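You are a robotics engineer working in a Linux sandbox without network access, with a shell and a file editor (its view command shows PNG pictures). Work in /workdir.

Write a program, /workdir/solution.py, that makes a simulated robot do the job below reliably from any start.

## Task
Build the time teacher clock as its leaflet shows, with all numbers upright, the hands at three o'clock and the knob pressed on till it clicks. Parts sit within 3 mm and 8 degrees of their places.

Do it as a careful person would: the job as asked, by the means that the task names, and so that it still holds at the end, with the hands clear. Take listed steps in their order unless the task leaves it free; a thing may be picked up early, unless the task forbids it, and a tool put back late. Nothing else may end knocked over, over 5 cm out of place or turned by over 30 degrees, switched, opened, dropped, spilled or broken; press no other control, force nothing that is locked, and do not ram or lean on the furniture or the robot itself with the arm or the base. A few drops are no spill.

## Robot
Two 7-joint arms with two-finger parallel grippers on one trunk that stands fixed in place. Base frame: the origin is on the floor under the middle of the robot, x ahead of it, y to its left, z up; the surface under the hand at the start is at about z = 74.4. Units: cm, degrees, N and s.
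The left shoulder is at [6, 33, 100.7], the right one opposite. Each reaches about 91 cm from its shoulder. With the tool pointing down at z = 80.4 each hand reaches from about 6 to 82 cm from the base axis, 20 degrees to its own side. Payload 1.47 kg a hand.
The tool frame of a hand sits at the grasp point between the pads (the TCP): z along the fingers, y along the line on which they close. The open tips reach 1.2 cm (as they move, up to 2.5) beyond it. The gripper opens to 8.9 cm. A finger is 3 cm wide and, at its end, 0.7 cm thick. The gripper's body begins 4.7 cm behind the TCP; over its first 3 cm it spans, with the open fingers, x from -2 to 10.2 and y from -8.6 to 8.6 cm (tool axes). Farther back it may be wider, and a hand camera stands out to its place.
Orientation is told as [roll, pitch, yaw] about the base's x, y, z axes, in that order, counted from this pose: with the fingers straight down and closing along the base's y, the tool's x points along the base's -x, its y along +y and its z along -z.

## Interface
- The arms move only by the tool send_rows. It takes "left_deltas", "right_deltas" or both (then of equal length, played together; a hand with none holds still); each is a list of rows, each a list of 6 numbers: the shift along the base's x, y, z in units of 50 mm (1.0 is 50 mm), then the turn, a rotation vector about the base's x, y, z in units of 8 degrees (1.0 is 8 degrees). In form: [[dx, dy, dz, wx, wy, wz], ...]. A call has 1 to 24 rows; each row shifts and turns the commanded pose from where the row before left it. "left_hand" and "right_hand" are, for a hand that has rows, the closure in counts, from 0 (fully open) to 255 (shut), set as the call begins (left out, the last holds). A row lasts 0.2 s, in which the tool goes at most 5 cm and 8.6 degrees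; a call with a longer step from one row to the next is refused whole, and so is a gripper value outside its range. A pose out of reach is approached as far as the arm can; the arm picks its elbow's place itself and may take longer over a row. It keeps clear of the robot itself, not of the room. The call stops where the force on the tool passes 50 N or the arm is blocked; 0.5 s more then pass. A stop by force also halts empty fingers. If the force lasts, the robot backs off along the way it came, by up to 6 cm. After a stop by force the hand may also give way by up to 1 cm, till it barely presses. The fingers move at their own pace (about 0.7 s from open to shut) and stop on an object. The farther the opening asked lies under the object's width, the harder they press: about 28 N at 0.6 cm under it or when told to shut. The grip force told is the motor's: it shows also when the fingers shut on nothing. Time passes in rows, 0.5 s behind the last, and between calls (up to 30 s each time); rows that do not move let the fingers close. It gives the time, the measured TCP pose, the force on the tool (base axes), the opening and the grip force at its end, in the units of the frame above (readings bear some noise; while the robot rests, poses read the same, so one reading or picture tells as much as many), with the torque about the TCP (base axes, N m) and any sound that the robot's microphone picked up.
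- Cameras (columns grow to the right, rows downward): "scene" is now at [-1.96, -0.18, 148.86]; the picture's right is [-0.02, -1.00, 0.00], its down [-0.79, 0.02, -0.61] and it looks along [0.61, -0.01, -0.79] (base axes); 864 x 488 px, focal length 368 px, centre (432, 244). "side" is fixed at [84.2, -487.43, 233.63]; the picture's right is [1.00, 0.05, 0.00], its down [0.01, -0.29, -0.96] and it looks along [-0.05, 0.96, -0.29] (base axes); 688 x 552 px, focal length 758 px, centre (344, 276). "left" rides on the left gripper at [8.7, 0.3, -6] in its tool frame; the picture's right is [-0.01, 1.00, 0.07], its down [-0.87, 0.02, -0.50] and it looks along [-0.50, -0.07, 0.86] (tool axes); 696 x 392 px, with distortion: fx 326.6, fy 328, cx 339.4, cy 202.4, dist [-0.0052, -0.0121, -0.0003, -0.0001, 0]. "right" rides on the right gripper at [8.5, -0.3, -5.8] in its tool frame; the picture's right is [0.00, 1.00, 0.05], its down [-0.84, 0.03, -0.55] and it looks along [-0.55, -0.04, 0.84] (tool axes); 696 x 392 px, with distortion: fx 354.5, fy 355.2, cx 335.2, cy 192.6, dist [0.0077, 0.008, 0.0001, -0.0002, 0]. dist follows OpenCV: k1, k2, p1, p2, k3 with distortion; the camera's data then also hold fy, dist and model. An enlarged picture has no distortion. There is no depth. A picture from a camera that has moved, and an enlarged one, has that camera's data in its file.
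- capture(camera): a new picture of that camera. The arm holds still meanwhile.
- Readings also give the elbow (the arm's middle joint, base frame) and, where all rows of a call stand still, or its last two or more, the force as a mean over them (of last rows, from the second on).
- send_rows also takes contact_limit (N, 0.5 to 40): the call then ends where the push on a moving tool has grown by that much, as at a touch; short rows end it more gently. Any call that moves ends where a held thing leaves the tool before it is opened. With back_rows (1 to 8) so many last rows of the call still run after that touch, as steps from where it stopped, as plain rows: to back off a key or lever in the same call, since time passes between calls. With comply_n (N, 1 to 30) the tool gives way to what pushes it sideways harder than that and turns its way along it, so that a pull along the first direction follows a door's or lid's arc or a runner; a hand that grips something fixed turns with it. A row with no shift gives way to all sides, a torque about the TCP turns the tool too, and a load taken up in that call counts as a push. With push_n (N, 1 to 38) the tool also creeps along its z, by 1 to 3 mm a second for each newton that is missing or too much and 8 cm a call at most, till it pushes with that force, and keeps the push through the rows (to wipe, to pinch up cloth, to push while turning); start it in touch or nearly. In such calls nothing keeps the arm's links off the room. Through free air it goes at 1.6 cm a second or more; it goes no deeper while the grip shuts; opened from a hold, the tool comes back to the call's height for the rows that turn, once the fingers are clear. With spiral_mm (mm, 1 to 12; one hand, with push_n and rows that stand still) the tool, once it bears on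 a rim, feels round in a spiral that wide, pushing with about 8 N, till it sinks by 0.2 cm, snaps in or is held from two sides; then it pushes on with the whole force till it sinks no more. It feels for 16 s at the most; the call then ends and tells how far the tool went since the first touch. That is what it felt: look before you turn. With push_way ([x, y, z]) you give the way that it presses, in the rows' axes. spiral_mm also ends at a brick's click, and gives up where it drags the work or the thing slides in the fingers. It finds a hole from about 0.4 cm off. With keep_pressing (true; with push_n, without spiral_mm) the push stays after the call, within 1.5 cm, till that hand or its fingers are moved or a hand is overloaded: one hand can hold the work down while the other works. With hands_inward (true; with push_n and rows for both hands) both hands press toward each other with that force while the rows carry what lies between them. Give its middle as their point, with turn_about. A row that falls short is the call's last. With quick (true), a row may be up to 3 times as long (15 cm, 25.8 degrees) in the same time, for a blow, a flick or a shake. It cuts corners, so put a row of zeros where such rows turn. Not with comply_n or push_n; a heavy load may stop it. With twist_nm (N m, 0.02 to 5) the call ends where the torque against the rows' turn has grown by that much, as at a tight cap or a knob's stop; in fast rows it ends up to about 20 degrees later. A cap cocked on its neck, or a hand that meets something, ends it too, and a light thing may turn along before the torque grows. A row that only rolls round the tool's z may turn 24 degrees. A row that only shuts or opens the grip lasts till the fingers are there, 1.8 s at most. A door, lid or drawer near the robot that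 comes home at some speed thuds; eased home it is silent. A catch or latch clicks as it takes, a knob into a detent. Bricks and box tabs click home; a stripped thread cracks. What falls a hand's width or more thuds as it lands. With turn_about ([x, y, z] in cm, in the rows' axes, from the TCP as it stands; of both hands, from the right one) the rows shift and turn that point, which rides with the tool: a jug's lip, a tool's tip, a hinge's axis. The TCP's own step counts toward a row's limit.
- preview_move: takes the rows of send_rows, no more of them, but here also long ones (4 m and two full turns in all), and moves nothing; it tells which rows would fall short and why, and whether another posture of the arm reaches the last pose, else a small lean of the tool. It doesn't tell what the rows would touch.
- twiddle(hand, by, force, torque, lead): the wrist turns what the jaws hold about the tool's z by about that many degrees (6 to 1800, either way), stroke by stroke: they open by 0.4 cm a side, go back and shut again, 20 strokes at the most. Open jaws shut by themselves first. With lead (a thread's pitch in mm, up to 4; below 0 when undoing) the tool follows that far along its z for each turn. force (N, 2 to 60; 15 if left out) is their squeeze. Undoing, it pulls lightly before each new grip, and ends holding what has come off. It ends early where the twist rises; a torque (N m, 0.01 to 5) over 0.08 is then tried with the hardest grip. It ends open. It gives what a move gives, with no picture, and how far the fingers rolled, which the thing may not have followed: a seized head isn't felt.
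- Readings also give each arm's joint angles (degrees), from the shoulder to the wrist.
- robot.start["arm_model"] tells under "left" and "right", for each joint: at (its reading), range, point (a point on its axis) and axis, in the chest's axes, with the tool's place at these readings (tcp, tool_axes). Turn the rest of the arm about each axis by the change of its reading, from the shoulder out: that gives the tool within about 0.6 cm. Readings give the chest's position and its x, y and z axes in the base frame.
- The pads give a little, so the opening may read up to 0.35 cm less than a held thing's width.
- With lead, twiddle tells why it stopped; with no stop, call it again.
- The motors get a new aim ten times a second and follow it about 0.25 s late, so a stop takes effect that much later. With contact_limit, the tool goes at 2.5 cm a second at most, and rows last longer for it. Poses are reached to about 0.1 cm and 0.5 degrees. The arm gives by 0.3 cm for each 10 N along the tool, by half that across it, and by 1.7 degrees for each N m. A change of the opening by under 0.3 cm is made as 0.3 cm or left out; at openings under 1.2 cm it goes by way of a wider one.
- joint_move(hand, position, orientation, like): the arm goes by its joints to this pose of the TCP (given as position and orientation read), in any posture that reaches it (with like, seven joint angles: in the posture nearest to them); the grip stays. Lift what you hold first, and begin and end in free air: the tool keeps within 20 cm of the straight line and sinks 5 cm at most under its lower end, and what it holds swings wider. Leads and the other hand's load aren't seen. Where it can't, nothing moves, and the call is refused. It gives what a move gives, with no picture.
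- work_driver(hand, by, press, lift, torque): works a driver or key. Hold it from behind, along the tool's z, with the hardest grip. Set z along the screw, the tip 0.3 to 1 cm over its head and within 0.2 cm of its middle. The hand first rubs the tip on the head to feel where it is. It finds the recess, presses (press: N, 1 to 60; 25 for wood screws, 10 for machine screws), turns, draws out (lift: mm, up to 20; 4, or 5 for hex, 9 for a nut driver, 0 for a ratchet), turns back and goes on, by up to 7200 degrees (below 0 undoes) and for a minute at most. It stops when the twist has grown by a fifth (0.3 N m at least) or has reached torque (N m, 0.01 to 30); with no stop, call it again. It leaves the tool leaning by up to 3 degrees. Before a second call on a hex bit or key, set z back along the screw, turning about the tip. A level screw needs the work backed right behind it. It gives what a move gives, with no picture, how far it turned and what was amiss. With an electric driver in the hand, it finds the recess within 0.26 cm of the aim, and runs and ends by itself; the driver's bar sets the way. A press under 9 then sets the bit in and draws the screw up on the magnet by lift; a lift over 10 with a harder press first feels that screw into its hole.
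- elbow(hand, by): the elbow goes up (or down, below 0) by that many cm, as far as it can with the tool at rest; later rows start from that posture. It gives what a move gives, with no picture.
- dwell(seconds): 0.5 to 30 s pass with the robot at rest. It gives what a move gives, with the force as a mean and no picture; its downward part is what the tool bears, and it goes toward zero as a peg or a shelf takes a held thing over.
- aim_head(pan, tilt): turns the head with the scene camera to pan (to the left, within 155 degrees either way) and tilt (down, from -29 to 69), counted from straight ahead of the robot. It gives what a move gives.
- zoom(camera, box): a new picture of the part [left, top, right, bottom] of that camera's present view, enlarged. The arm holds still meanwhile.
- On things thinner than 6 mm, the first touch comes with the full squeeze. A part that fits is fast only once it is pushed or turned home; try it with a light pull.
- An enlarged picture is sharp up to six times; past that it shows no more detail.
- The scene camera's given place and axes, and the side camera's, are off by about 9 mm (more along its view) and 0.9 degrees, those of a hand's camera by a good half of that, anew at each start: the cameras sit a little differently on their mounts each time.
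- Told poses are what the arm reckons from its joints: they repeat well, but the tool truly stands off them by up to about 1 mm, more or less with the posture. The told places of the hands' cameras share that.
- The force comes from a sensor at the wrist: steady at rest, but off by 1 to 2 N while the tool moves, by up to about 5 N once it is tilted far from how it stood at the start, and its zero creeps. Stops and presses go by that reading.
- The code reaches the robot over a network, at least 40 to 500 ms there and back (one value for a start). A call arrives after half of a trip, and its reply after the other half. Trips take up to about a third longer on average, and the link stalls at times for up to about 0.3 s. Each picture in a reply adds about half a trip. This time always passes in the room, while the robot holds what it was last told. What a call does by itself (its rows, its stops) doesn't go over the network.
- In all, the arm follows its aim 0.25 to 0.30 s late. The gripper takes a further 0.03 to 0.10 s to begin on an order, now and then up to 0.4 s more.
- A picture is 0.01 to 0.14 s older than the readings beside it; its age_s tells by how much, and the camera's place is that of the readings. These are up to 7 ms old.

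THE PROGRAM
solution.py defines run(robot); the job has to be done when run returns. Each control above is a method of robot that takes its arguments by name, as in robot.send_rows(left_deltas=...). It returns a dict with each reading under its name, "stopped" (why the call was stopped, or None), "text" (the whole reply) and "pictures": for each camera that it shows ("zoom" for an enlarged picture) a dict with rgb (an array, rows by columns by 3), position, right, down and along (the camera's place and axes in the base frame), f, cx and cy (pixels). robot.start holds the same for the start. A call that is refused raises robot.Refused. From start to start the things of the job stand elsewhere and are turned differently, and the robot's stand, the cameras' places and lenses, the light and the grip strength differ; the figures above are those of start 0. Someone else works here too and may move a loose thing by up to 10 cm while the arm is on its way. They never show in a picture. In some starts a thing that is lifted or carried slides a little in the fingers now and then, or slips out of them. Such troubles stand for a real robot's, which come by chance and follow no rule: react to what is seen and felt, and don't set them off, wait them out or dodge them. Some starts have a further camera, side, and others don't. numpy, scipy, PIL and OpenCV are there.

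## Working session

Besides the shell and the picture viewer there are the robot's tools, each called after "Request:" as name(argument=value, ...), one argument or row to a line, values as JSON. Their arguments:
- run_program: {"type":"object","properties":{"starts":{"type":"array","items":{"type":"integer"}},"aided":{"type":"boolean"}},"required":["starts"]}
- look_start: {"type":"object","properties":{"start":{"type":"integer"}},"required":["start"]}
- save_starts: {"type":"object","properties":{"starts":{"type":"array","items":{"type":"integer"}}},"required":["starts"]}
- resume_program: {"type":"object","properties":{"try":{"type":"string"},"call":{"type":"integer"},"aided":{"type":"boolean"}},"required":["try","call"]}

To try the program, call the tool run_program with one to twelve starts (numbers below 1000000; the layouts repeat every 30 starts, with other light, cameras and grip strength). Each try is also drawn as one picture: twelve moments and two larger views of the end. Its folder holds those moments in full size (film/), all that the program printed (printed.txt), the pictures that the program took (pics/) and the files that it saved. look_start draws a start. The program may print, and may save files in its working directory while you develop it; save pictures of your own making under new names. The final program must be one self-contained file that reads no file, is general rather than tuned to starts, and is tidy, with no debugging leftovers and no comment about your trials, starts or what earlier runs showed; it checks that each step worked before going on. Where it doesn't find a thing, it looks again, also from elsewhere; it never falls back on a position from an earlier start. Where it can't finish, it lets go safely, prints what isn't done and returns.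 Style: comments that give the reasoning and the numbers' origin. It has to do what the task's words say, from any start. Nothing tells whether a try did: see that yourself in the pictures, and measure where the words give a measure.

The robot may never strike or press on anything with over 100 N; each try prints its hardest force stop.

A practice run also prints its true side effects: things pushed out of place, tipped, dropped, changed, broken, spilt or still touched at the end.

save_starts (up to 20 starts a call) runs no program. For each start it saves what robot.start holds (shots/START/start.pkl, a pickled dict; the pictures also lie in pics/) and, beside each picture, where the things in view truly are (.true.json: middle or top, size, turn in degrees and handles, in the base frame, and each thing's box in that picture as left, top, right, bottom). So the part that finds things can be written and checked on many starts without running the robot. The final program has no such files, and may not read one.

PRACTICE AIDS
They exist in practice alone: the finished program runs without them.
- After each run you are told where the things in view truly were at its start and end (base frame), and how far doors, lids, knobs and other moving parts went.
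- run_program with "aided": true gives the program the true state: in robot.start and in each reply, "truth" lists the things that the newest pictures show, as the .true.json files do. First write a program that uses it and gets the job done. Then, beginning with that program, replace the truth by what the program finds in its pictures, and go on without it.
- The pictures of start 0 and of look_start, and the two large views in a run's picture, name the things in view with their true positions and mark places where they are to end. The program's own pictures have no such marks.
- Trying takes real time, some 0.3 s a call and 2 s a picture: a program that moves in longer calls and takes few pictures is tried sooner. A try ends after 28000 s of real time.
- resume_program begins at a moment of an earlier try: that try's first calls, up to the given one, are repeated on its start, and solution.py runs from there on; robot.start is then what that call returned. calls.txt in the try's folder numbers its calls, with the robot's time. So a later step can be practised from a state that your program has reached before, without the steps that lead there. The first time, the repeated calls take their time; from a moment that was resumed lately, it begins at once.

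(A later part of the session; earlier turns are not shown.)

```bash
cd /workdir && wc -l src/*.py && cat src/70_job.py
```

```text
  132 src/10_geometry.py
   16 src/20_parts_head.py
   41 src/21_numerals.py
  151 src/22_parts.py
  296 src/30_vision.py
  177 src/40_face.py
  246 src/50_robot.py
  270 src/60_plan.py
  505 src/70_job.py
   14 src/90_main.py
 1848 total
# --------------------------------------------------------------------------
# The job
# --------------------------------------------------------------------------

class Builder:
    def __init__(self, robot):
        self.link = Link(robot)
        self.head = Head(self.link)
        self.arms = [Arm(self.link, side) for side in ("left", "right")]
        self.table = None
        self.last_trouble = np.zeros(3)     # where a hand was when its work broke off

    # ---- Looking ----

    def first_look(self, attempt):
        """Finds the face and the room, and brings all three cameras to agree on them."""
        self.link.call("aim_head", pan=(0, -8, 8)[attempt % 3], tilt=(50, 54)[attempt % 2])
        self.head.mount = np.eye(4)
        wide = self.head.glance()
        middle = wooden_disc(wide, 74.4 + FACE_THICKNESS)    # the top's height, give or take 1 cm
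        close = self.head.study(wide, middle + at_height(regular(12, FACE_RADIUS + 2), 0))
        rough = face_by_pockets(close, pose(middle), np.arange(0, 360, 1.5), {}, 2.5)
        ticks = face_by_ticks(close, rough, (3, 3, 3, 1, 1, 10))
        if ticks is None:
            raise Trouble("the clock face's ticks are not in sight")
        self.head.gains *= white_balance(wide, ticks.pose)
        # The face lies level, so a tilt that it seems to have is the camera's.
        face = levelled(ticks.pose)
        self.settle_head(wide, ticks.pose, face)
        faces = []
        for arm in self.arms:
            self.calibrate(arm)
            self.park(arm)
            faces.append(self.table.face)
        level = np.mean([face[2, 3] for face in faces])
        for arm, face in zip(self.arms, faces):
            arm.rise += face[2, 3] - level
        self.settle_head(wide, ticks.pose, raised(face, level - face[2, 3]))

    def settle_head(self, wide, seen, face):
        """Corrects the scene camera's place so that it sees the face where that is."""
        camera = face @ inverse(seen) @ wide.camera
        self.head.mount = inverse(wide.camera) @ camera
        self.table = Table(Room(wide.seen_from(camera), face), face)

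    def viewpoints(self, arm, point, away, count):
        """Poses from which the hand camera sees a point from `away` cm, as unlike as can be."""
        outward, choice = bearing(point - arm.shoulder), []
        for roll, lean in itertools.product(range(-150, 151, 30), (-5, 15, 35, 55)):
            turned = tool_pose((0, 0, 0), outward + roll, lean)
            aim = apply(turned @ arm.camera, (0, 0, away))
            # The point is seen off the picture's middle, which tells a turn from a shift.
            for offset in (3 * heading(outward + 2 * roll + 6 * lean), -5 * heading(outward)):
                tool = pose(point + offset - aim) @ turned
                if (arm.strain(tool) < 0.7 and self.table.room_to_spare(arm, tool) > 3.5
                        and (lean < 50 or norm(point - arm.shoulder) > 76)):
                    choice.append(tool)
                    break

        def novelty(tool):
            return min(norm([wrap(facing_of(tool) - facing_of(T)), 3 * (lean_of(tool) - lean_of(T))])
                       for T in chosen)

        chosen = choice[:1]
        while len(chosen) < min(count, len(choice)):
            chosen.append(max(choice, key=novelty))
        return sorted(chosen, key=lambda T: abs(arm.roll(T) - arm.roll(arm.tool)))

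    def calibrate(self, arm):
        """Finds how the camera sits on the hand from very different views of the ticks."""
        shots, face = [], self.table.face
        for tool in self.viewpoints(arm, face[:3, 3], 24, 6):
            self.travel(arm, tool)
            view = arm.look()
            for height in (0, 0.8, -0.8, 1.6, -1.6, 2.4, -2.4):
                rough = face_by_pockets(view, raised(face, height), np.arange(-4.5, 5, 1.5), {}, 4)
                ticks = face_by_ticks(view, rough, (3, 3, 3, 1, 1, 10))
                if ticks is not None and len(ticks.points) > 30:
                    break
            trace(" cal", round(arm.roll(tool)), round(lean_of(tool)), height, ticks and len(ticks.points))  #DBG
            if ticks is not None:
                shots.append((view, ticks))
                face = levelled(ticks.pose)
        if len(shots) < 4:
            raise Trouble(f"the {arm.side} camera does not make out the face")

        def misfit(x):
            mount, T = pose(x[:3], x[3:6]), face @ pose(x[6:9], (0, 0, x[9]))
            errors = [view.seen_from(view.camera @ mount).project(apply(T, ticks.points)) - ticks.pixels
                      for view, ticks in shots]
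            return np.r_[np.vstack(errors).ravel(), 2 * x[:6]]

        fit = least_squares(misfit, np.zeros(10))
        trace(" calibrated", arm.side, fit.x.round(3), fit.fun.std().round(2))  #DBG
        if fit.fun.std() > 1.5:     # pixels; about 0.3 unless the face was moved meanwhile
            raise Trouble("the views of the face disagree")
        arm.mount = arm.mount @ pose(fit.x[:3], fit.x[3:6])
        arm.gains *= np.median([white_balance(view, ticks.pose) for view, ticks in shots], axis=0)
        self.table.face = face @ pose(fit.x[6:9], (0, 0, fit.x[9]))
        trace(" face", self.table.face[:3, 3].round(3), round(yaw_of(self.table.face), 2))  #DBG

    def follow_face(self, view):
        """Brings the face's pose up to date; False if it has gone far from where it was."""
        table, slack = self.table, (1, 1, 0.1, 0.02, 0.02, 5)
        ticks = face_by_ticks(view, table.face, slack)
        if ticks is None:   # the ticks repeat every 30 degrees, so they only follow small turns
            rough = face_by_pockets(view, table.face, np.arange(-9, 10, 1.5), table.fitted, 2)
            ticks = face_by_ticks(view, rough, slack)
        if ticks is not None:
            trace("  face", len(ticks.points), change(table.face, ticks.pose).round(2)[[0, 1, 2, 5]])  #DBG
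            table.face = levelled(ticks.pose)
        return ticks is not None

    def study_face(self):
        """Finds the face with the scene camera, wherever it is now, and returns the close view."""
        table, wide = self.table, self.head.glance()
        around = at_height(regular(12, FACE_RADIUS + 2), 0)
        view = self.head.study(wide, table.face[:3, 3] + around)
        if not self.follow_face(view):
            middle = wooden_disc(wide, table.face[2, 3])
            view = self.head.study(wide, middle + around)
            table.face = face_by_pockets(view, pose(middle), np.arange(0, 360, 1.5), table.fitted, 3)
            if not self.follow_face(view):
                raise Trouble("the clock face's ticks are not in sight")
            # Blocks hide their pockets, but their numerals tell the hours apart even better.
            table.face = max((table.face @ spin(30 * hour) for hour in range(12)), key=lambda T: sum(
                match([view], part.visible, T @ part.home).score for part in table.fitted))
        return view

    def note(self, part, T, tolerance=0.25):
        """Books a part that was seen at T as fitted or as loose."""
        table = self.table
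        table.forget(part)
        off = inverse(table.face @ part.home) @ T
        # A hand may still be turned on the pin, and the knob still stand high on it.
        seated = (norm(off[:2, 3]) < tolerance and tilt_of(off) < 6
                  and abs(off[2, 3]) < (1.0 if part is KNOB else tolerance)
                  and (abs(yaw_of(off)) < 6 or part.kind != "block"))
        if seated:
            table.fitted[part] = part.home @ spin(yaw_of(off) * (part.kind == "hand"))
        else:
            table.loose[part] = levelled(T) if tilt_of(T) < 6 else T

    def confirm(self, part, views, tolerance=0.25):
        """Whether these views show the part in its seat; if so, it is booked as fitted."""
        table, slack = self.table, LYING if len(views) == 1 else (3, 3, 0.5, 2, 2, 40)
        home = table.face @ part.home
        seen = match(views, part.visible, home, slack)
        if part.kind == "hand" and seen.score < SURE:
            seen = max(match(views, part.visible, home @ spin(turn), slack)
                       for turn in range(0, 360, 8))
        trace("  confirm", part.name, round(seen.score, 2), change(home, seen.pose).round(2)[[0, 1, 5]])  #DBG
        keep("home", part, views[-1], seen.pose)  #DBG
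        table.forget(part)
        if seen.score > 0.5:
            self.note(part, seen.pose, tolerance)
        table.loose.pop(part, None)
        return part in table.fitted

    def examine(self, part, point, radius):
        """Looks from three sides for a part that may lie in any way; True if it is found."""
        table = self.table
        table.forget(part)
        arm, tools = max(((arm, self.viewpoints(arm, point, 21, 3)) for arm in self.arms),
                         key=lambda way: 100 * len(way[1]) - norm(point - way[0].shoulder))
        views = []
        for tool in tools:
            self.travel(arm, tool)
            arm.jaws(6)
            views.append(arm.look())
            keep("exam", part, views[-1], pose(point))  #DBG
        if any(self.follow_face(view) for view in views) and self.confirm(part, views):
            return True
        ground, best = np.r_[point[:2], table.room.z], Sighting(None, 0.0)
        heights = np.arange(0.5, CARRY_HEIGHT, 0.3)
        for middle in patches(views, part, ground, radius, heights, table.unclaimed(part))[:4]:
            best = max(best, any_way_up(views, part, middle))
            if best.score > SURE:
                break
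        trace("  examine", part.name, point.round(1), round(best.score, 2), best.pose is not None and (best.pose[:3, 3].round(2), round(tilt_of(best.pose)), round(yaw_of(best.pose))))  #DBG
        if best.score > (0.33 if part.kind == "block" else 0.5):
            self.note(part, best.pose)
            keep("found", part, views[-1], best.pose)  #DBG
        return part in table.places()

    def hunt(self, part, view):
        """Searches for a part that does not stand upright in the open."""
        table, room = self.table, self.table.room
        # The height that is tried lies between the table and the face: it may be on either.
        marks = patches([view], part, np.r_[room.top.mean(0), room.z], 70, [2], table.unclaimed(part))
        marks.sort(key=lambda middle: -any_way_up([view], part, middle).score)
        sweep = [spot for spot in level_grid((52, 0, room.z + 1), 54, 18).reshape(-1, 3)
                 if room.margin(spot) > 0]
        sweep.sort(key=lambda spot: norm(spot - self.last_trouble))
        any(self.examine(part, point, radius) for point, radius in
            [(mark, 3) for mark in marks[:2]] + [(spot, 11) for spot in sweep])

    def survey(self):
        """Finds the face and every part anew."""
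        table, room = self.table, self.table.room
        view = self.study_face()
        doubted = [part for part in list(table.fitted) if not self.confirm(part, [view], 0.35)]
        table.loose.clear()
        for part in doubted:    # it may only be hidden, as a hand is behind the knob
            self.examine(part, apply(table.face @ part.home, part.middle), 4)
        # Strong paints go first and are then ruled out for the others; the plain knob goes last.
        wanted = sorted((part for part in PARTS if part not in table.places()),
                        key=lambda part: (part is KNOB, -norm(tint(part.paint))))
        if wanted:
            self.clear_away()
            view = self.head.study(self.head.glance(), at_height(room.top, room.z))
        for part in wanted:
            seen = find(view, part, np.r_[room.top.mean(0), room.z], 70, table.unclaimed(part))
            trace(" survey", part.name, seen.pose[:3, 3].round(1), round(yaw_of(seen.pose)), round(seen.score, 2))  #DBG
            foot = view.on_level(view.project(seen.pose[:3, 3]), table.face[2, 3])
            if seen.score > SURE and norm(foot - table.face[:3, 3]) > FACE_RADIUS:
                table.loose[part] = levelled(seen.pose)
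        for part in wanted:
            if part not in table.loose:
                self.hunt(part, view)

    def look_for(self, part, arm):
        """Brings a loose part's pose up to date from the hand that hovers over it."""
        expected, view = self.table.loose[part], arm.look()
        seen, upright = match([view], part, expected), tilt_of(expected) < 1
        for radius in (3, 13):
            if upright and seen.score < 0.8:
                seen = max(seen, find(view, part, expected[:3, 3], radius, self.table.unclaimed(part)))
        if upright:
            seen = right_way_round(view, part, seen)
        trace("  look", round(seen.score, 2), change(expected, seen.pose).round(2)[[0, 1, 5]])  #DBG
        keep("pick", part, view, seen.pose)  #DBG
        if seen.score < (SURE if upright else 0.2):
            raise Trouble(f"the {part.name} is not where it was")
        if upright and part is KNOB:            # it is round
            seen.pose[:3, :3] = expected[:3, :3]
        self.table.loose[part] = seen.pose
        return seen.pose

    def in_jaws(self, hold, held, view):
        """The held part's pose in the tool's frame, as this view shows it."""
        tool, part = hold.arm.tool, hold.part
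        # The jaws centre a part and square a block up. It can still sink or slide between them
        # and pitch about their line, and a hand can also turn on its round hub.
        slack = {"block": (0.15, 0.02, 0.1, 0.1, 3, 0.2), "hand": (0.1, 0.02, 0.05, 0.1, 2, 5),
                 "knob": (0.1, 0.02, 0.06, 0.1, 0.7, 0.01)}[part.kind]
        seen = max(match([view], part, raised(tool @ held, -sunk), slack, facing=facing_of(tool))
                   for sunk in (0, 0.4))
        lv = spin(-facing_of(tool))  #DBG
        trace("  jaws", round(seen.score, 2), change(lv @ tool @ held, lv @ seen.pose).round(2))  #DBG
        keep("jaws", hold.part, view, seen.pose, tool=tool, held=held)  #DBG
        if seen.score < 0.4:
            raise Trouble(f"the {part.name} has shifted in the jaws")
        return inverse(tool) @ seen.pose

    # ---- Moving about ----

    def park(self, arm):
        if not arm.parked:
            if self.table is None:
                arm.jump(arm.rest)
            else:
                self.travel(arm, arm.rest)
            arm.parked = True

    def travel(self, arm, goal, load=np.empty((0, 3))):
        """Takes a hand that is already above the parts to another such pose."""
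        if goal is not arm.rest:
            for other in self.arms:
                if other is not arm:
                    self.park(other)
        path = self.table.route(arm, np.array(arm.reading("joint angles")), goal, load)
        if path is None:
            raise Trouble(f"the {arm.side} arm has no free way")
        arm.parked = False
        for tool in path:
            arm.jump(tool)

    def clear_away(self):
        """Sets down whatever is held, and takes both arms out of the work and out of the view."""
        for arm in self.arms:
            if not arm.parked and self.table is not None:
                self.last_trouble, ground = arm.tool[:3, 3], self.table.room.z
                if arm.grips():
                    if not arm.pushed:
                        arm.approach(raised(arm.aim, ground + 2 - arm.aim[2, 3]), 0.2, contact_limit=4)
                    arm.jaws(arm.gap + RELEASE_PLAY)
                arm.lift_to(ground + CARRY_HEIGHT + 3)
            self.park(arm)

    # ---- Handling the parts ----

    def pick(self, hold):
        """Lifts the part and returns its pose in the tool's frame; None if it has been moved."""
        table, arm, part = self.table, hold.arm, hold.part
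        expected = table.loose[part]
        self.travel(arm, table.above(hold, expected))
        arm.jaws(hold.width + PICK_PLAY)
        T = self.look_for(part, arm)
        shift, turn = norm(change(expected, T).reshape(2, 3), axis=1)
        if shift > 1 or turn > 15 or table.effort(hold, T, PICK_PLAY) == np.inf:
            return None
        tool = T @ hold.grip
        arm.move(raised(tool, 3.5))
        if part.kind == "hand" and hold.exact:  # a hub is so low that the ground is found by touch
            arm.move(raised(tool, 0.5), contact_limit=5)
            arm.approach(raised(tool, -1), 0.1, contact_limit=3)
            trace("  touch", round(arm.tool[2, 3] - tool[2, 3], 2))  #DBG
            arm.move(raised(arm.aim, 0.25))
        else:
            arm.move(tool, contact_limit=5)
        arm.jaws(hold.width - (0.8 if hold.exact else 1.8))    # 0.6 under gives the full force
        trace("  grip", arm.gap, round(hold.width, 2), arm.reading("finger_force"))  #DBG
        if not hold.firm():
            arm.jaws(max(arm.gap + RELEASE_PLAY, hold.width + PICK_PLAY))
            arm.lift_to(table.above(hold, T)[2, 3])
            self.look_for(part, arm)
            return None
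        missed = apply(inverse(arm.tool), tool[:3, 3])
        arm.lift_to(table.above(hold, T)[2, 3])
        return pose(missed * (1, 0, 1)) @ inverse(hold.grip)

    def set_down(self, hold, held, spot):
        """Lowers the held part onto a spot till it touches, and lets go."""
        table, arm, tool = self.table, hold.arm, spot @ inverse(held)
        self.travel(arm, table.above(hold, spot), apply(held, hold.part.corners))
        arm.move(raised(tool, 1), contact_limit=5)
        arm.approach(raised(tool, -0.8), 0.1, contact_limit=3)
        arm.jaws(hold.width + (RELEASE_PLAY if hold.exact else PICK_PLAY))
        arm.lift_to(table.above(hold, spot)[2, 3])
        table.loose[hold.part] = spot
        if not hold.exact:
            self.examine(hold.part, apply(spot, hold.part.middle), 6)

    def feel_in(self, hold, tool, entry):
        """Lowers the held part from over its seat's entry; returns how far it has gone in."""
        arm = hold.arm
        arm.move(raised(tool, entry + 0.5), contact_limit=6)
        idle = arm.reading("force")[2]
        arm.approach(raised(tool, -0.3), 0.12, contact_limit=6)
        trace("  sunk", change(tool, arm.tool).round(2), idle)  #DBG
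        # What catches on the chamfer slips in when rubbed round. The push is light, since a part
        # creeps up the pads from about 8 N on.
        for radius in (0.12, 0.28):
            if arm.tool[2, 3] - tool[2, 3] > 0.2 + radius and hold.firm():
                arm.press(idle + 5, [(0, 0, 0), *at_height(regular(8, radius), 0), (0, 0, 0)])
                trace("  rubbed", change(tool, arm.tool).round(2), arm.reading("force"))  #DBG
        if not hold.firm():
            raise Trouble(f"the {hold.part.name} has slipped")
        return tool[2, 3] + entry - arm.tool[2, 3]

    def insert(self, hold, held, seat):
        """Puts the held part into its pocket or onto the pin, lets go and checks it."""
        table, arm, part = self.table, hold.arm, hold.part
        entry = (0 if part.kind == "block" else PIN_HEIGHT) - seat[2, 3]
        for _ in range(3):
            # A camera that faces off the dial has to stand farther in to see enough ticks.
            above = table.above(hold, table.face @ seat)
            outward = table.face[:3, :2] @ seat[:2, 3] / POCKET_CIRCLE
            lookout = pose(-5 * outward * max(0, outward @ heading(facing_of(above)) - 0.2)) @ above
            self.travel(arm, lookout if arm.strain(lookout) < np.inf else above,
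                        apply(held, part.corners))
            view = arm.look()
            if not self.follow_face(view):
                raise Trouble("the face is not where it was")
            held = self.in_jaws(hold, held, view)
            tool = table.face @ seat @ inverse(held)
            if norm(change(arm.aim, tool)[:2]) > 0.4:
                arm.move(raised(tool, above[2, 3] - tool[2, 3]))
            if self.feel_in(hold, tool, entry) > (0.25 if part.kind == "block" else 0.5):
                break
            arm.lift_to(above[2, 3])
        else:
            raise Trouble(f"the {part.name} does not go in")
        arm.jaws(hold.width + RELEASE_PLAY)
        arm.lift_to(above[2, 3] + 1)
        view = arm.look()
        self.follow_face(view)
        if not self.confirm(part, [view]):
            self.examine(part, apply(table.face @ part.home, part.middle), 6)

    def fit(self, part):
        """Brings a part home, by way of other places if need be."""
        table = self.table
        for _ in range(8):
            if part not in table.loose:
                break
            move = table.plan(part, self.arms)
            hold = move.hold
            trace("  plan", hold.arm.side, "lean", round(lean_of(table.loose[hold.part] @ hold.grip)), "cost", round(move.cost, 2), "" if move.spot is None else move.spot[:2, 3].round(), "" if hold.exact else ("RESCUE", hold.part.name, round(tilt_of(move.spot))))  #DBG
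            held = self.pick(hold)
            try:
                if held is not None and move.seat is None:
                    self.set_down(hold, held, move.spot)
                elif held is not None:
                    self.insert(hold, held, move.seat)
            except Trouble:
                if hold.arm.grips():    # the place that it came from is known to be free
                    hold.arm.lift_to(table.above(hold, table.loose[hold.part])[2, 3])
                    self.set_down(hold, held, table.loose[hold.part])
                raise
        if part not in table.fitted:
            raise Trouble(f"the {part.name} has not come to its place")

    def set_hand(self, part):
        """Swings a hand that sits turned on the pin to its hour, between loose jaws."""
        table, home = self.table, self.table.face @ part.home
        turn = yaw_of(inverse(part.home) @ table.fitted[part])
        arc = [home @ spin(angle) for angle in np.linspace(turn, 0, 2 + int(abs(turn) / 8))]
        move = min(Move(hold.cost + max(table.effort(hold, T, PICK_PLAY) for T in arc), hold)
                   for hold in holds_of(part, self.arms, [part.by_the_blade]))
        if move.cost == np.inf:
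            raise Trouble(f"the fingers cannot swing the {part.name}")
        hold, arm = move.hold, move.hold.arm
        self.travel(arm, table.above(hold, arc[0]))
        arm.jaws(hold.width + PICK_PLAY)
        arm.move(arc[0] @ hold.grip, contact_limit=5)
        arm.jaws(hold.width + 0.1)
        arm.send([T @ hold.grip for T in arc[1:]], contact_limit=8)
        arm.jaws(hold.width + PICK_PLAY)
        arm.lift_to(table.above(hold, home)[2, 3] + 4)

    def set_hands(self):
        """Sees to it that the hands on the pin are well within the 8 degrees allowed."""
        for _ in range(5):
            astray = [part for part in HANDS if part in self.table.fitted
                      and abs(yaw_of(inverse(part.home) @ self.table.fitted[part])) > 4]
            if not astray:
                return
            trace("  SWING", astray[-1].name)  #DBG
            self.set_hand(astray[-1])
            self.clear_away()
            self.survey()
        raise Trouble("the hands do not stay at three o'clock")

    def clicked(self):
        return "snap" in self.link.sounds or "click" in self.link.sounds

    def press_knob(self):
        """Presses the knob with the shut fingertips, harder and harder till it clicks."""
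        table = self.table
        top = apply(table.face @ KNOB.home, (0, 0, KNOB_HEIGHT))
        ways = [(arm, pinching(top, facing, lean, 0)) for arm in self.arms
                for facing in range(0, 360, 30) for lean in (0, 5, 10, 20)]
        arm, tool = min(ways, key=lambda way: (
            way[0].strain(raised(way[1], 3)) + lean_of(way[1]) / 5 + 0.3 * way[0].parked
            + max(0, 3 - table.room_to_spare(*way)) + norm(change(way[0].tool, way[1])) / 900))
        self.travel(arm, raised(tool, 3))
        arm.jaws(0)
        if not arm.approach(raised(tool, -0.6), 0.15, contact_limit=4)["stopped"]:
            raise Trouble("the knob is not on the pin")
        trace("  knob", change(tool, arm.tool).round(2))  #DBG
        # The arm springs sideways as it pushes; giving way keeps that load off the pin.
        for force in (12, 20, 28, 34, 38, 38):
            if not self.clicked():
                arm.press(force, np.zeros((5, 3)), comply_n=4)
                trace("  press", force, change(tool, arm.tool).round(2), arm.reading("force"), self.link.sounds)  #DBG
        arm.lift_to(tool[2, 3] + 4)
        if not self.clicked():
            raise Trouble("the knob has not clicked")

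    # ---- The leaflet's steps ----

    def next_step(self):
        """Does the first thing that is not done; False if there is none."""
        self.set_hands()
        missing = [part for part in PARTS if part not in self.table.fitted]
        if missing:
            trace(missing[0].name)  #DBG
            if missing[0] is KNOB and KNOB in self.table.loose:
                self.link.sounds = ""
            self.fit(missing[0])
        elif not self.clicked():
            self.press_knob()
        else:
            return False
        return True

    def build(self):
        """Works until a fresh look finds nothing left to do. After a trouble it looks anew."""
        setbacks, calibrated = collections.Counter(), False
        while True:
            try:
                self.clear_away()
                if not calibrated:
                    self.first_look(sum(setbacks.values()))
                    calibrated = True
                self.survey()
                if not self.next_step():
                    return self.clear_away()
                self.table.shake = 0.0
                while self.next_step():
                    pass
                trouble = Trouble("the parts do not stay in their places")
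            except Trouble as caught:
                trouble = caught
                trace("TROUBLE", trouble)  #DBG
            stage = len(self.table.fitted) if calibrated else -1
            setbacks[stage] += 1
            if setbacks[stage] > 6:
                raise trouble
            if calibrated:
                self.table.shake = 0.7 * (setbacks[stage] - 1)
```

```bash
cd /workdir && cat src/10_geometry.py src/20_parts_head.py src/22_parts.py src/40_face.py
```

```text
import collections
import itertools
from dataclasses import dataclass

import cv2
import numpy as np
from scipy.optimize import least_squares
from scipy.spatial import ConvexHull
from scipy.spatial.transform import Rotation


class Trouble(Exception):
    """A step did not work out; the caller looks at the table again."""


# --------------------------------------------------------------------------
# Geometry. Poses are 4x4 matrices; units are cm, degrees and N.
# --------------------------------------------------------------------------

def pose(shift=(0, 0, 0), turn=(0, 0, 0)):
    """The pose with this shift and this rotation vector."""
    T = np.eye(4)
    T[:3, :3] = cv2.Rodrigues(np.radians(np.array(turn, float)))[0]
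    T[:3, 3] = shift
    return T


def spin(angle):
    return pose(turn=(0, 0, angle))


def raised(T, height):
    return pose((0, 0, height)) @ T


def apply(T, points):
    return np.asarray(points) @ T[:3, :3].T + T[:3, 3]


inverse = np.linalg.inv
norm = np.linalg.norm


def rotvec(R):
    return Rotation.from_matrix(R[:3, :3]).as_rotvec(degrees=True)


def bearing(vector):
    return np.degrees(np.arctan2(vector[1], vector[0]))


def heading(angle):
    return np.array([np.cos(np.radians(angle)), np.sin(np.radians(angle)), 0.0])


def wrap(angle):
    return (angle + 180) % 360 - 180


def yaw_of(T):
    return bearing(T[:, 0])


def tilt_of(T):
    return np.degrees(np.arccos(np.clip(T[2, 2], -1, 1)))


def levelled(T):
    return pose(T[:3, 3], (0, 0, yaw_of(T)))


def unit(vectors):
    return vectors / np.maximum(norm(vectors, axis=-1, keepdims=True), 1e-9)


def regular(corners, radius, phase=0):
    return np.array([heading(phase + 360 * k / corners)[:2] for k in range(corners)]) * radius


def mirrored(*right_half):
    """A counter-clockwise outline from its right half, given from the bottom up."""
    return np.array(list(right_half) + [(-x, y) for x, y in right_half[::-1] if x], float)


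def side_normals(outline):
    along = unit(np.roll(outline, -1, 0) - outline)
    return np.c_[along[:, 1], -along[:, 0]]


def grown(outline, by):
    after = side_normals(outline)
    before = np.roll(after, 1, 0)
    return outline + by * (after + before) / (1 + (after * before).sum(1, keepdims=True))


def at_height(outline, z):
    return np.c_[outline, np.full(len(outline), z)]


def beads(a, b, step):
    """Evenly spaced points on the line from a to b."""
    count = max(1, int(round(norm(b - a) / step)))
    return a + np.outer((np.arange(count) + 0.5) / count, b - a)


def box(low, high):
    return np.array(list(itertools.product(*zip(low, high))), float)


def planes_of(points):
    """The faces of the points' convex hull, as rows of outward normal and offset."""
    return np.unique(ConvexHull(points).equations.round(4), axis=0)


def distance(planes, points):
    """How far points lie outside a convex body; near its edges this errs on the safe side."""
    return (points @ planes[:, :3].T + planes[:, 3]).max(-1)


def change(a, b):
    """The shift and the turn, in base axes, that take the pose a to b."""
    return np.r_[b[:3, 3] - a[:3, 3], rotvec(b[:3, :3] @ a[:3, :3].T)]


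def between(a, b, step):
    """Poses after a and up to b, at most `step` cm and 7.5 degrees (under a row's limit) apart."""
    shift, turn = change(a, b).reshape(2, 3)
    count = max(1, int(np.ceil(max(norm(shift) / step, norm(turn) / 7.5))))
    return [pose(a[:3, 3] + share * shift, share * turn) @ pose(-a[:3, 3]) @ a
            for share in np.arange(1, count + 1) / count]


# --------------------------------------------------------------------------
# The toy. Its sizes were measured in rectified close-ups of the hand cameras.
# The face's frame lies on its top, at the pin: x to the 3, y to the 12.
# A part's frame lies under its middle (a hand's: under its bore), with y up
# the numeral or along the blade.
# --------------------------------------------------------------------------

FACE_RADIUS, FACE_THICKNESS = 12.8, 2.0
POCKET_CIRCLE, POCKET_DEPTH = 9.8, 0.8
PIN_RADIUS, PIN_HEIGHT = 0.4, 3.2
TICK_CIRCLE = 7.15                                  # where all ticks end
HOUR_TICK, MINUTE_TICK = (0.95, 0.16), (0.45, 0.06)  # length, width
BLOCK_HEIGHT, KNOB_HEIGHT, HUB_HEIGHT, HUB_RADIUS = 2.2, 1.9, 1.0, 1.2
LEAFLET_WIDTH, LEAFLET_HEIGHT, LEAFLET_LEAN = 42.0, 29.7, 27    # an A3 sheet, leaning back

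# The numerals' outlines in 0.1 mm, with the ink on the left; "/" parts the loops.


class Solid:
    """A convex piece of a part, given as level rings of (outline, height)."""

    def __init__(self, *rings):
        self.corners = np.vstack([at_height(*ring) for ring in rings])
        self.top = rings[-1][0]
        self.planes = planes_of(self.corners)
        hull = ConvexHull(self.corners)
        rows = []
        for i, neighbours in enumerate(hull.neighbors):
            for j in neighbours[neighbours > i]:
                first, second = hull.equations[[i, j], :3]
                a, b = self.corners[np.intersect1d(hull.simplices[i], hull.simplices[j])]
                if first @ second < 0.9999 and norm(b - a) > 0.22:
                    rows += [(p, unit(b - a), first, second) for p in beads(a, b, 0.12)]
        self.edges = np.array(rows)

    def silhouette(self, eye):
        """Point, tangent and outward direction of the edges that outline it for this eye.

        The varnish mirrors the table where a side is seen at a glancing angle. Such a side
        may not show the paint, so the edges on both of its borders are given.
        """
        point, tangent, first, second = self.edges.transpose(1, 0, 2)
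        sight = unit(eye - point)
        a, b = (first * sight).sum(1), (second * sight).sum(1)
        seen = (a * b < 0) | ((a - 0.3) * (b - 0.3) < 0)
        outward = np.cross(tangent, sight)
        away = np.where((a < b)[:, None], first, second)
        outward *= np.sign((outward * away).sum(1, keepdims=True))
        return np.stack([point, tangent, outward], 1)[seen]


class Shape:
    """What something looks like: convex solids in one paint, with level loops of marks."""

    def __init__(self, kind, paint, solids, marks=()):
        self.kind, self.paint = kind, np.array(paint, np.float32)
        self.solids, self.marks = solids, marks
        self.corners = np.vstack([solid.corners for solid in solids])
        heights = solids[0].corners[:, 2]
        self.middle = np.r_[solids[0].top.mean(0), (heights.min() + heights.max()) / 2]
        self.radius = norm((self.corners - self.middle)[:, :2], axis=1).max()
        self.mark_edges = np.array([
            (p, unit(b - a), np.cross((0, 0, 1), unit(b - a)))
            for loop in marks for a, b in zip(loop, np.roll(loop, -1, 0))
            for p in beads(a, b, 0.1)]).reshape(-1, 3, 3)

    def marks_show(self, T, eye):
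        """Whether the marks face an eye. The knob has its bore below; all others are on top."""
        if not self.marks:
            return False
        sight = unit(apply(inverse(T), eye) - self.marks[0][0])
        return sight[2] * (-1 if self.kind == "knob" else 1) > 0.25


class Part(Shape):
    """A part, with where it belongs, how jaws can hold it and what shows of it once it is home."""

    def __init__(self, name, kind, paint, solids, marks, home, pinches, visible=None):
        super().__init__(kind, paint, solids, marks)
        self.name, self.home, self.pinches, self.visible = name, home, pinches, visible or self
        # The turns that leave it standing, stand it on its head, or lay it on a side.
        sides = side_normals(solids[0].top) if kind == "block" else [(1, 0), (-1, 0)]
        self.rests = [np.eye(4), pose(turn=(0, 180, 0))]
        self.rests += [pose(turn=(-90 * y, 90 * x, 0)) for x, y in sides]


@dataclass
class Pinch:
    """A level line across a part on which the jaws can close."""
    angle: float        # of the line, in the part's frame
    centre: np.ndarray  # midway between the two contacts
    width: float
    cost: float         # grows as the contacts give less hold against turning


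def pinches_of(outline):
    """A jaw lies on a side; the other must bear opposite that side, or the prism twists."""
    found = []
    for a, b, normal in zip(outline, np.roll(outline, -1, 0), side_normals(outline)):
        along, depth = unit(b - a), outline @ normal
        opposite = outline[depth < depth.min() + 0.06] @ along
        first, last = max(opposite.min(), a @ along), min(opposite.max(), b @ along)
        middle = (first + last) / 2
        lever = min(middle - a @ along, b @ along - middle)
        angle = bearing(normal) % 180
        if lever > 0.27 and all(abs(wrap(2 * (angle - p.angle))) > 6 for p in found):
            centre = middle * along + (depth.max() + depth.min()) / 2 * normal
            cost = (0.6 if last - first < 0.2 else 0) + 2 * max(0, 0.8 - lever)
            found.append(Pinch(angle, centre, np.ptp(depth), cost))
    return found


def block(hour, paint, outline):
    narrow = grown(outline, -0.1)       # both ends have a 1 mm chamfer
    upper = (outline, BLOCK_HEIGHT - 0.1), (narrow, BLOCK_HEIGHT)
    numeral = [at_height(np.array([pair.split(",") for pair in loop.split()], float) / 100,
                         BLOCK_HEIGHT) for loop in NUMERALS[hour].split("/")]
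    return Part(f"number {hour} block", "block", paint,
                [Solid((narrow, 0), (outline, 0.1), *upper)], numeral,
                home=pose(POCKET_CIRCLE * heading(90 - 30 * hour) - (0, 0, POCKET_DEPTH)),
                pinches=pinches_of(outline),
                visible=Shape("block", paint, [Solid((outline, POCKET_DEPTH), *upper)], numeral))


def clock_hand(name, paint, length, level, hour):
    outline = mirrored((0.55, 1.0), (0.75, length - 1.4), (0, length))
    hub, blade = Solid((HUB, 0), (HUB, HUB_HEIGHT)), Solid((outline, 0), (outline, 0.5))
    # Turned by more than 20 degrees, a 3 cm wide jaw on the hub would meet the blade.
    pinches = [Pinch(angle, np.zeros(2), 2 * HUB_RADIUS, abs(angle) / 20) for angle in (0, -12, 12)]
    part = Part(name, "hand", paint, [hub, blade], [at_height(BORE, HUB_HEIGHT)],
                home=pose((0, 0, level * HUB_HEIGHT), (0, 0, -30 * hour)), pinches=pinches,
                visible=Shape("hand", paint, [blade]))
    part.by_the_blade = Pinch(0, np.array([0, length - 1.4]), 1.5, 0)
    return part


def centre_knob(paint):
    cap = Solid((HUB, 0), (HUB, 1.45), (grown(HUB, -0.2), KNOB_HEIGHT))
    pinches = [Pinch(angle, np.zeros(2), 2 * HUB_RADIUS, 0) for angle in range(0, 180, 15)]
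    return Part("centre knob", "knob", paint, [cap], [at_height(BORE, 0)],
                home=pose((0, 0, 2 * HUB_HEIGHT)), pinches=pinches)


HUB, BORE = regular(28, HUB_RADIUS), regular(24, 0.45)[::-1]
RED, BLUE, GREEN, YELLOW = (190, 57, 52), (60, 95, 175), (70, 135, 77), (225, 200, 55)
BLOCKS = [
    block(1, (222, 129, 58), mirrored((1.4, -1.2), (1.7, -0.7), (0.3, 1.7))),
    block(2, BLUE, mirrored((1.35, -1.35), (1.35, 1.35))),
    block(3, GREEN, regular(5, 1.75, 90)),
    block(4, (225, 152, 179), regular(12, (1.85, 1.25), 15)),
    block(5, (113, 75, 155), regular(4, (1.6, 1.9))),
    block(6, RED, regular(6, 1.7)),
    block(7, (56, 137, 145), mirrored((1.7, -1.2), (1.0, 1.2))),
    block(8, YELLOW, regular(8, 1.65, 22.5)),
    block(9, (127, 89, 67), mirrored((1.05, -1.65), (1.05, 1.65))),
    block(10, GREEN, mirrored((1.6, -1.25), (1.6, -0.05), (1.22, 0.85), (0.5, 1.25))),
    block(11, BLUE, np.array([(-1.75, -1.2), (1.0, -1.2), (1.75, 1.2), (-1.0, 1.2)])),
    block(12, RED, mirrored((0, -1.8), (1.45, -0.6), (1.45, 1.4))),
]
# Three o'clock: the short hand lies lowest and points at the 3, the long one at the 12.
HANDS = [clock_hand("short hand", RED, 4.6, 0, 3), clock_hand("long hand", BLUE, 6.8, 1, 0)]
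KNOB = centre_knob(YELLOW)
PARTS = BLOCKS + HANDS + [KNOB]         # in the order of the leaflet's steps 2 to 8
DIAL = Solid((regular(48, FACE_RADIUS), -FACE_THICKNESS), (regular(48, FACE_RADIUS), 0))
PIN = Solid((regular(8, PIN_RADIUS), 0), (regular(8, PIN_RADIUS), PIN_HEIGHT))


# --------------------------------------------------------------------------
# Seeing the clock face and the room
# --------------------------------------------------------------------------

def warmth(rgb):
    """Above 0 for wood and brick, below for the blue table top."""
    colour = tint(rgb)
    return colour[..., 0] - colour[..., 2]


def disc(radius):
    return cv2.getStructuringElement(cv2.MORPH_ELLIPSE, (2 * radius + 1,) * 2)


def white_balance(view, face):
    """Channel gains that give the face's wood the colour that it has beside white paper."""
    middle = sample(view.rgb, view.project(level_grid(face[:3, 3], 4, 0.3)))
    wood = np.median(middle.reshape(-1, 3), axis=0) + 1
    return np.clip(np.array([1.17, 1.03, 0.8]) * wood.mean() / wood, 0.8, 1.25).astype(np.float32)


def wooden_disc(view, z):
    """The middle of the warm round patch that has the face's size, on the level z."""
    grid = level_grid((58, 0, z), 52, 0.4)
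    warm = (warmth(sample(view.rgb, view.project(grid))) > 0.03) & view.shows(grid)
    radius = norm(level_grid(0, FACE_RADIUS + 3, 0.4), axis=2)
    ring = (radius > FACE_RADIUS) & (radius < FACE_RADIUS + 3)
    inside = radius < FACE_RADIUS
    fit = cv2.filter2D(warm.astype(np.float32), -1, inside / inside.sum() - ring / ring.sum())
    if fit.max() < 0.4:
        raise Trouble("the clock face is not in sight")
    return grid[np.unravel_index(fit.argmax(), fit.shape)]


def face_by_pockets(view, face, turns, fitted, reach):
    """The face's pose to about 2 mm, from its rim, its pockets and the parts in them."""
    step, half = 0.15, FACE_RADIUS + 1
    grid = level_grid(face[:3, 3], half + reach, step)
    rgb, shown = blur(sample(view.rgb, view.project(grid)), 0.7), view.shows(grid)
    top = shown & (norm(grid - face[:3, 3], axis=2) < FACE_RADIUS) & (warmth(rgb) > 0.03)
    if top.sum() < 500:
        return face
    wood = np.median(rgb[top], axis=0)
    bare = np.clip(1.5 - norm(rgb - wood, axis=2) / (0.25 * norm(wood)), 0, 1)
    bare = ((bare - 0.5) * shown * (rgb.sum(2) > 0.25 * wood.sum())).astype(np.float32)
    blank = (norm(level_grid(0, half, step), axis=2) < FACE_RADIUS).astype(np.float32)
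    stumps = [apply(part.home, part.visible.corners) for part in BLOCKS]
    shapes = [stump[stump[:, 2] < 0.1] for stump in stumps]
    shapes += [apply(seat, part.visible.corners) for part, seat in fitted.items()]
    best = (-np.inf, face)
    for turn in turns:
        T, model = face @ spin(turn), blank.copy()
        for shape in shapes:
            flat = view.on_level(view.project(apply(T, shape)), face[2, 3]) - face[:3, 3]
            cells = np.round(flat[:, :2] / step).astype(np.int32) + len(model) // 2
            cv2.fillConvexPoly(model, cv2.convexHull(cells), 0)
        fit = cv2.matchTemplate(bare, model, cv2.TM_CCORR)
        if fit.max() > best[0]:
            row, column = np.array(np.unravel_index(fit.argmax(), fit.shape)) - len(fit) // 2
            best = (fit.max(), pose((column * step, row * step, 0)) @ T)
    return best[1]


def ticks_in(view, face):
    """The printed ticks that show within 3 mm of their places: face points and pixels."""
    shade = blur(np.log(view.rgb.sum(2, dtype=np.float32) + 10), 0.6)
    step, play, points, pixels = 0.025, 12, [], []
    for minute in range(60):
        length, width = MINUTE_TICK if minute % 5 else HOUR_TICK
        out, side = heading(6 * minute), heading(6 * minute + 90)
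        middle = out * (TICK_CIRCLE - length / 2)
        cells = round((length / 2 + 0.2) / step) + play
        along, across = np.arange(-cells, cells + 1) * step, np.arange(-10 - play, 11 + play) * step
        patch = apply(face, middle + along[:, None] * out + across[:, None, None] * side)
        if not view.shows(patch[play:-play, play:-play]).all():
            continue
        bar = np.outer(np.clip((width / 2 - abs(across[play:-play])) / step + 0.5, 0, 1),
                       np.clip((length / 2 - abs(along[play:-play])) / step + 0.5, 0, 1))
        bar = blur(-bar, max(0.7, 0.7 / view.pixels_per_cm(patch[0, 0]) / step))
        fit = cv2.matchTemplate(sample(shade, view.project(patch)), bar, cv2.TM_CCOEFF_NORMED)
        row, column = np.unravel_index(fit.argmax(), fit.shape)
        if fit.max() > 0.65 and 0 < min(row, column) and max(row, column) < 2 * play:
            shift = (out * (column - play + summit(*fit[row, column - 1:column + 2]))
                     + side * (row - play + summit(*fit[row - 1:row + 2, column])))
            points.append(middle)
            pixels.append(view.project(apply(face, middle + step * shift)))
    return np.reshape(points, (-1, 3)), np.reshape(pixels, (-1, 2))


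def summit(before, top, after):
    """Where the parabola through three samples peaks, counted from the middle one."""
    return 0.5 * (before - after) / (before - 2 * top + after - 1e-9)


@dataclass
class TickFit:
    pose: np.ndarray
    points: np.ndarray
    pixels: np.ndarray


def face_by_ticks(view, guess, slack):
    """The face's pose to about 0.1 mm, with the ticks that agree; None if too few do."""
    face = guess
    for _ in range(3):
        points, pixels = ticks_in(view, face)
        if len(points) < 8:
            return None

        def misfit(x):
            seen = view.project(apply(guess @ pose(x[:3], x[3:]), points))
            return np.r_[np.arcsinh(3 * (seen - pixels)).ravel() / 3, x / slack]

        x = least_squares(misfit, np.zeros(6)).x
        face = guess @ pose(x[:3], x[3:])
    near = max(0.8, 0.04 * view.pixels_per_cm(face[:3, 3]))
    good = norm(view.project(apply(face, points)) - pixels, axis=1) < near
    # Minute ticks alone would also agree with a face that is turned by a minute.
    hours = norm(points[good], axis=1) < TICK_CIRCLE - 0.35
    if good.sum() < max(8, 0.75 * len(points)) or hours.sum() < max(2, 0.12 * good.sum()):
        return None
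    return TickFit(face, points[good], pixels[good])


class Room:
    """The table top, the wall along its left edge and the leaflet that leans behind it."""

    def __init__(self, view, face):
        self.z = face[2, 3] - FACE_THICKNESS
        self.top = self.table_top(view, face)
        # The wall is taken to rise from the longest side of the top that faces left.
        lengths = norm(np.roll(self.top, -1, 0) - self.top, axis=1)
        outward = side_normals(self.top)
        left = np.argmax(lengths * (outward[:, 1] > 0.85))
        wall = pose((*self.top[left], self.z), (0, 0, bearing(outward[left])))
        self.wall = planes_of(apply(wall, box((0, -200, -70), (20, 200, 150))))
        self.sheet = self.leaflet_corners(view, face)
        self.leaflet = planes_of(np.vstack([self.sheet, self.sheet + (30, 0, 0)]))

    def table_top(self, view, face):
        """The outline of the patch that has the colour found around the face."""
        rgb = blur(view.rgb, 1)
        ring = face[:3, 3] + at_height(regular(90, FACE_RADIUS + 5), 0)
        table = np.median(sample(rgb, view.project(ring)[None])[0], axis=0)
        gain = rgb.sum(2) / table.sum()
        alike = (norm(tint(rgb) - tint(table), axis=2) < 0.035) & (gain > 0.55) & (gain < 1.4)
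        mask = cv2.morphologyEx(alike.astype(np.uint8), cv2.MORPH_CLOSE, disc(2))   # plank seams
        mask = cv2.morphologyEx(mask, cv2.MORPH_OPEN, np.ones((3, 3), np.uint8))
        regions = cv2.findContours(mask, cv2.RETR_EXTERNAL, cv2.CHAIN_APPROX_SIMPLE)[0]
        edge = view.on_level(max(regions, key=cv2.contourArea)[:, 0], self.z)[:, :2]
        return edge[ConvexHull(edge).vertices]

    def leaflet_corners(self, view, face):
        """The place at which the sheet's white margin stands out most from what is around."""
        pale = blur(view.rgb.min(2), 0.7)
        sheet = mirrored((LEAFLET_WIDTH / 2, 0), (LEAFLET_WIDTH / 2, LEAFLET_HEIGHT))
        shares = np.linspace(0.05, 0.95, 10)[:, None, None]
        rim = sheet + shares * (np.roll(sheet, -1, 0) - sheet)
        inner, outer = (at_height((rim + by * side_normals(sheet)).reshape(-1, 2), 0)
                        for by in (-0.5, 0.5))
        feet, best = level_grid((85, 0, self.z), 30, 0.5).reshape(-1, 1, 3), (-np.inf, None)
        for turn in range(-15, 16):
            T = spin(turn - 90) @ pose(turn=(90 - LEAFLET_LEAN, 0, 0))
            paper, beyond = (sample(pale, view.project(feet + apply(T, ring)))
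                             for ring in (inner, outer))
            scores = np.clip(paper - beyond, -40, 40).mean(1)
            if scores.max() > best[0]:
                best = (scores.max(), feet[scores.argmax()] + apply(T, at_height(sheet, 0)))
        return best[1]

    def margin(self, points):
        """How far points lie inside the table's edge and in front of the leaflet."""
        outward = side_normals(self.top)
        inside = ((self.top * outward).sum(1) - points[..., :2] @ outward.T).min(-1)
        return np.minimum(inside, distance(self.leaflet, points))
```

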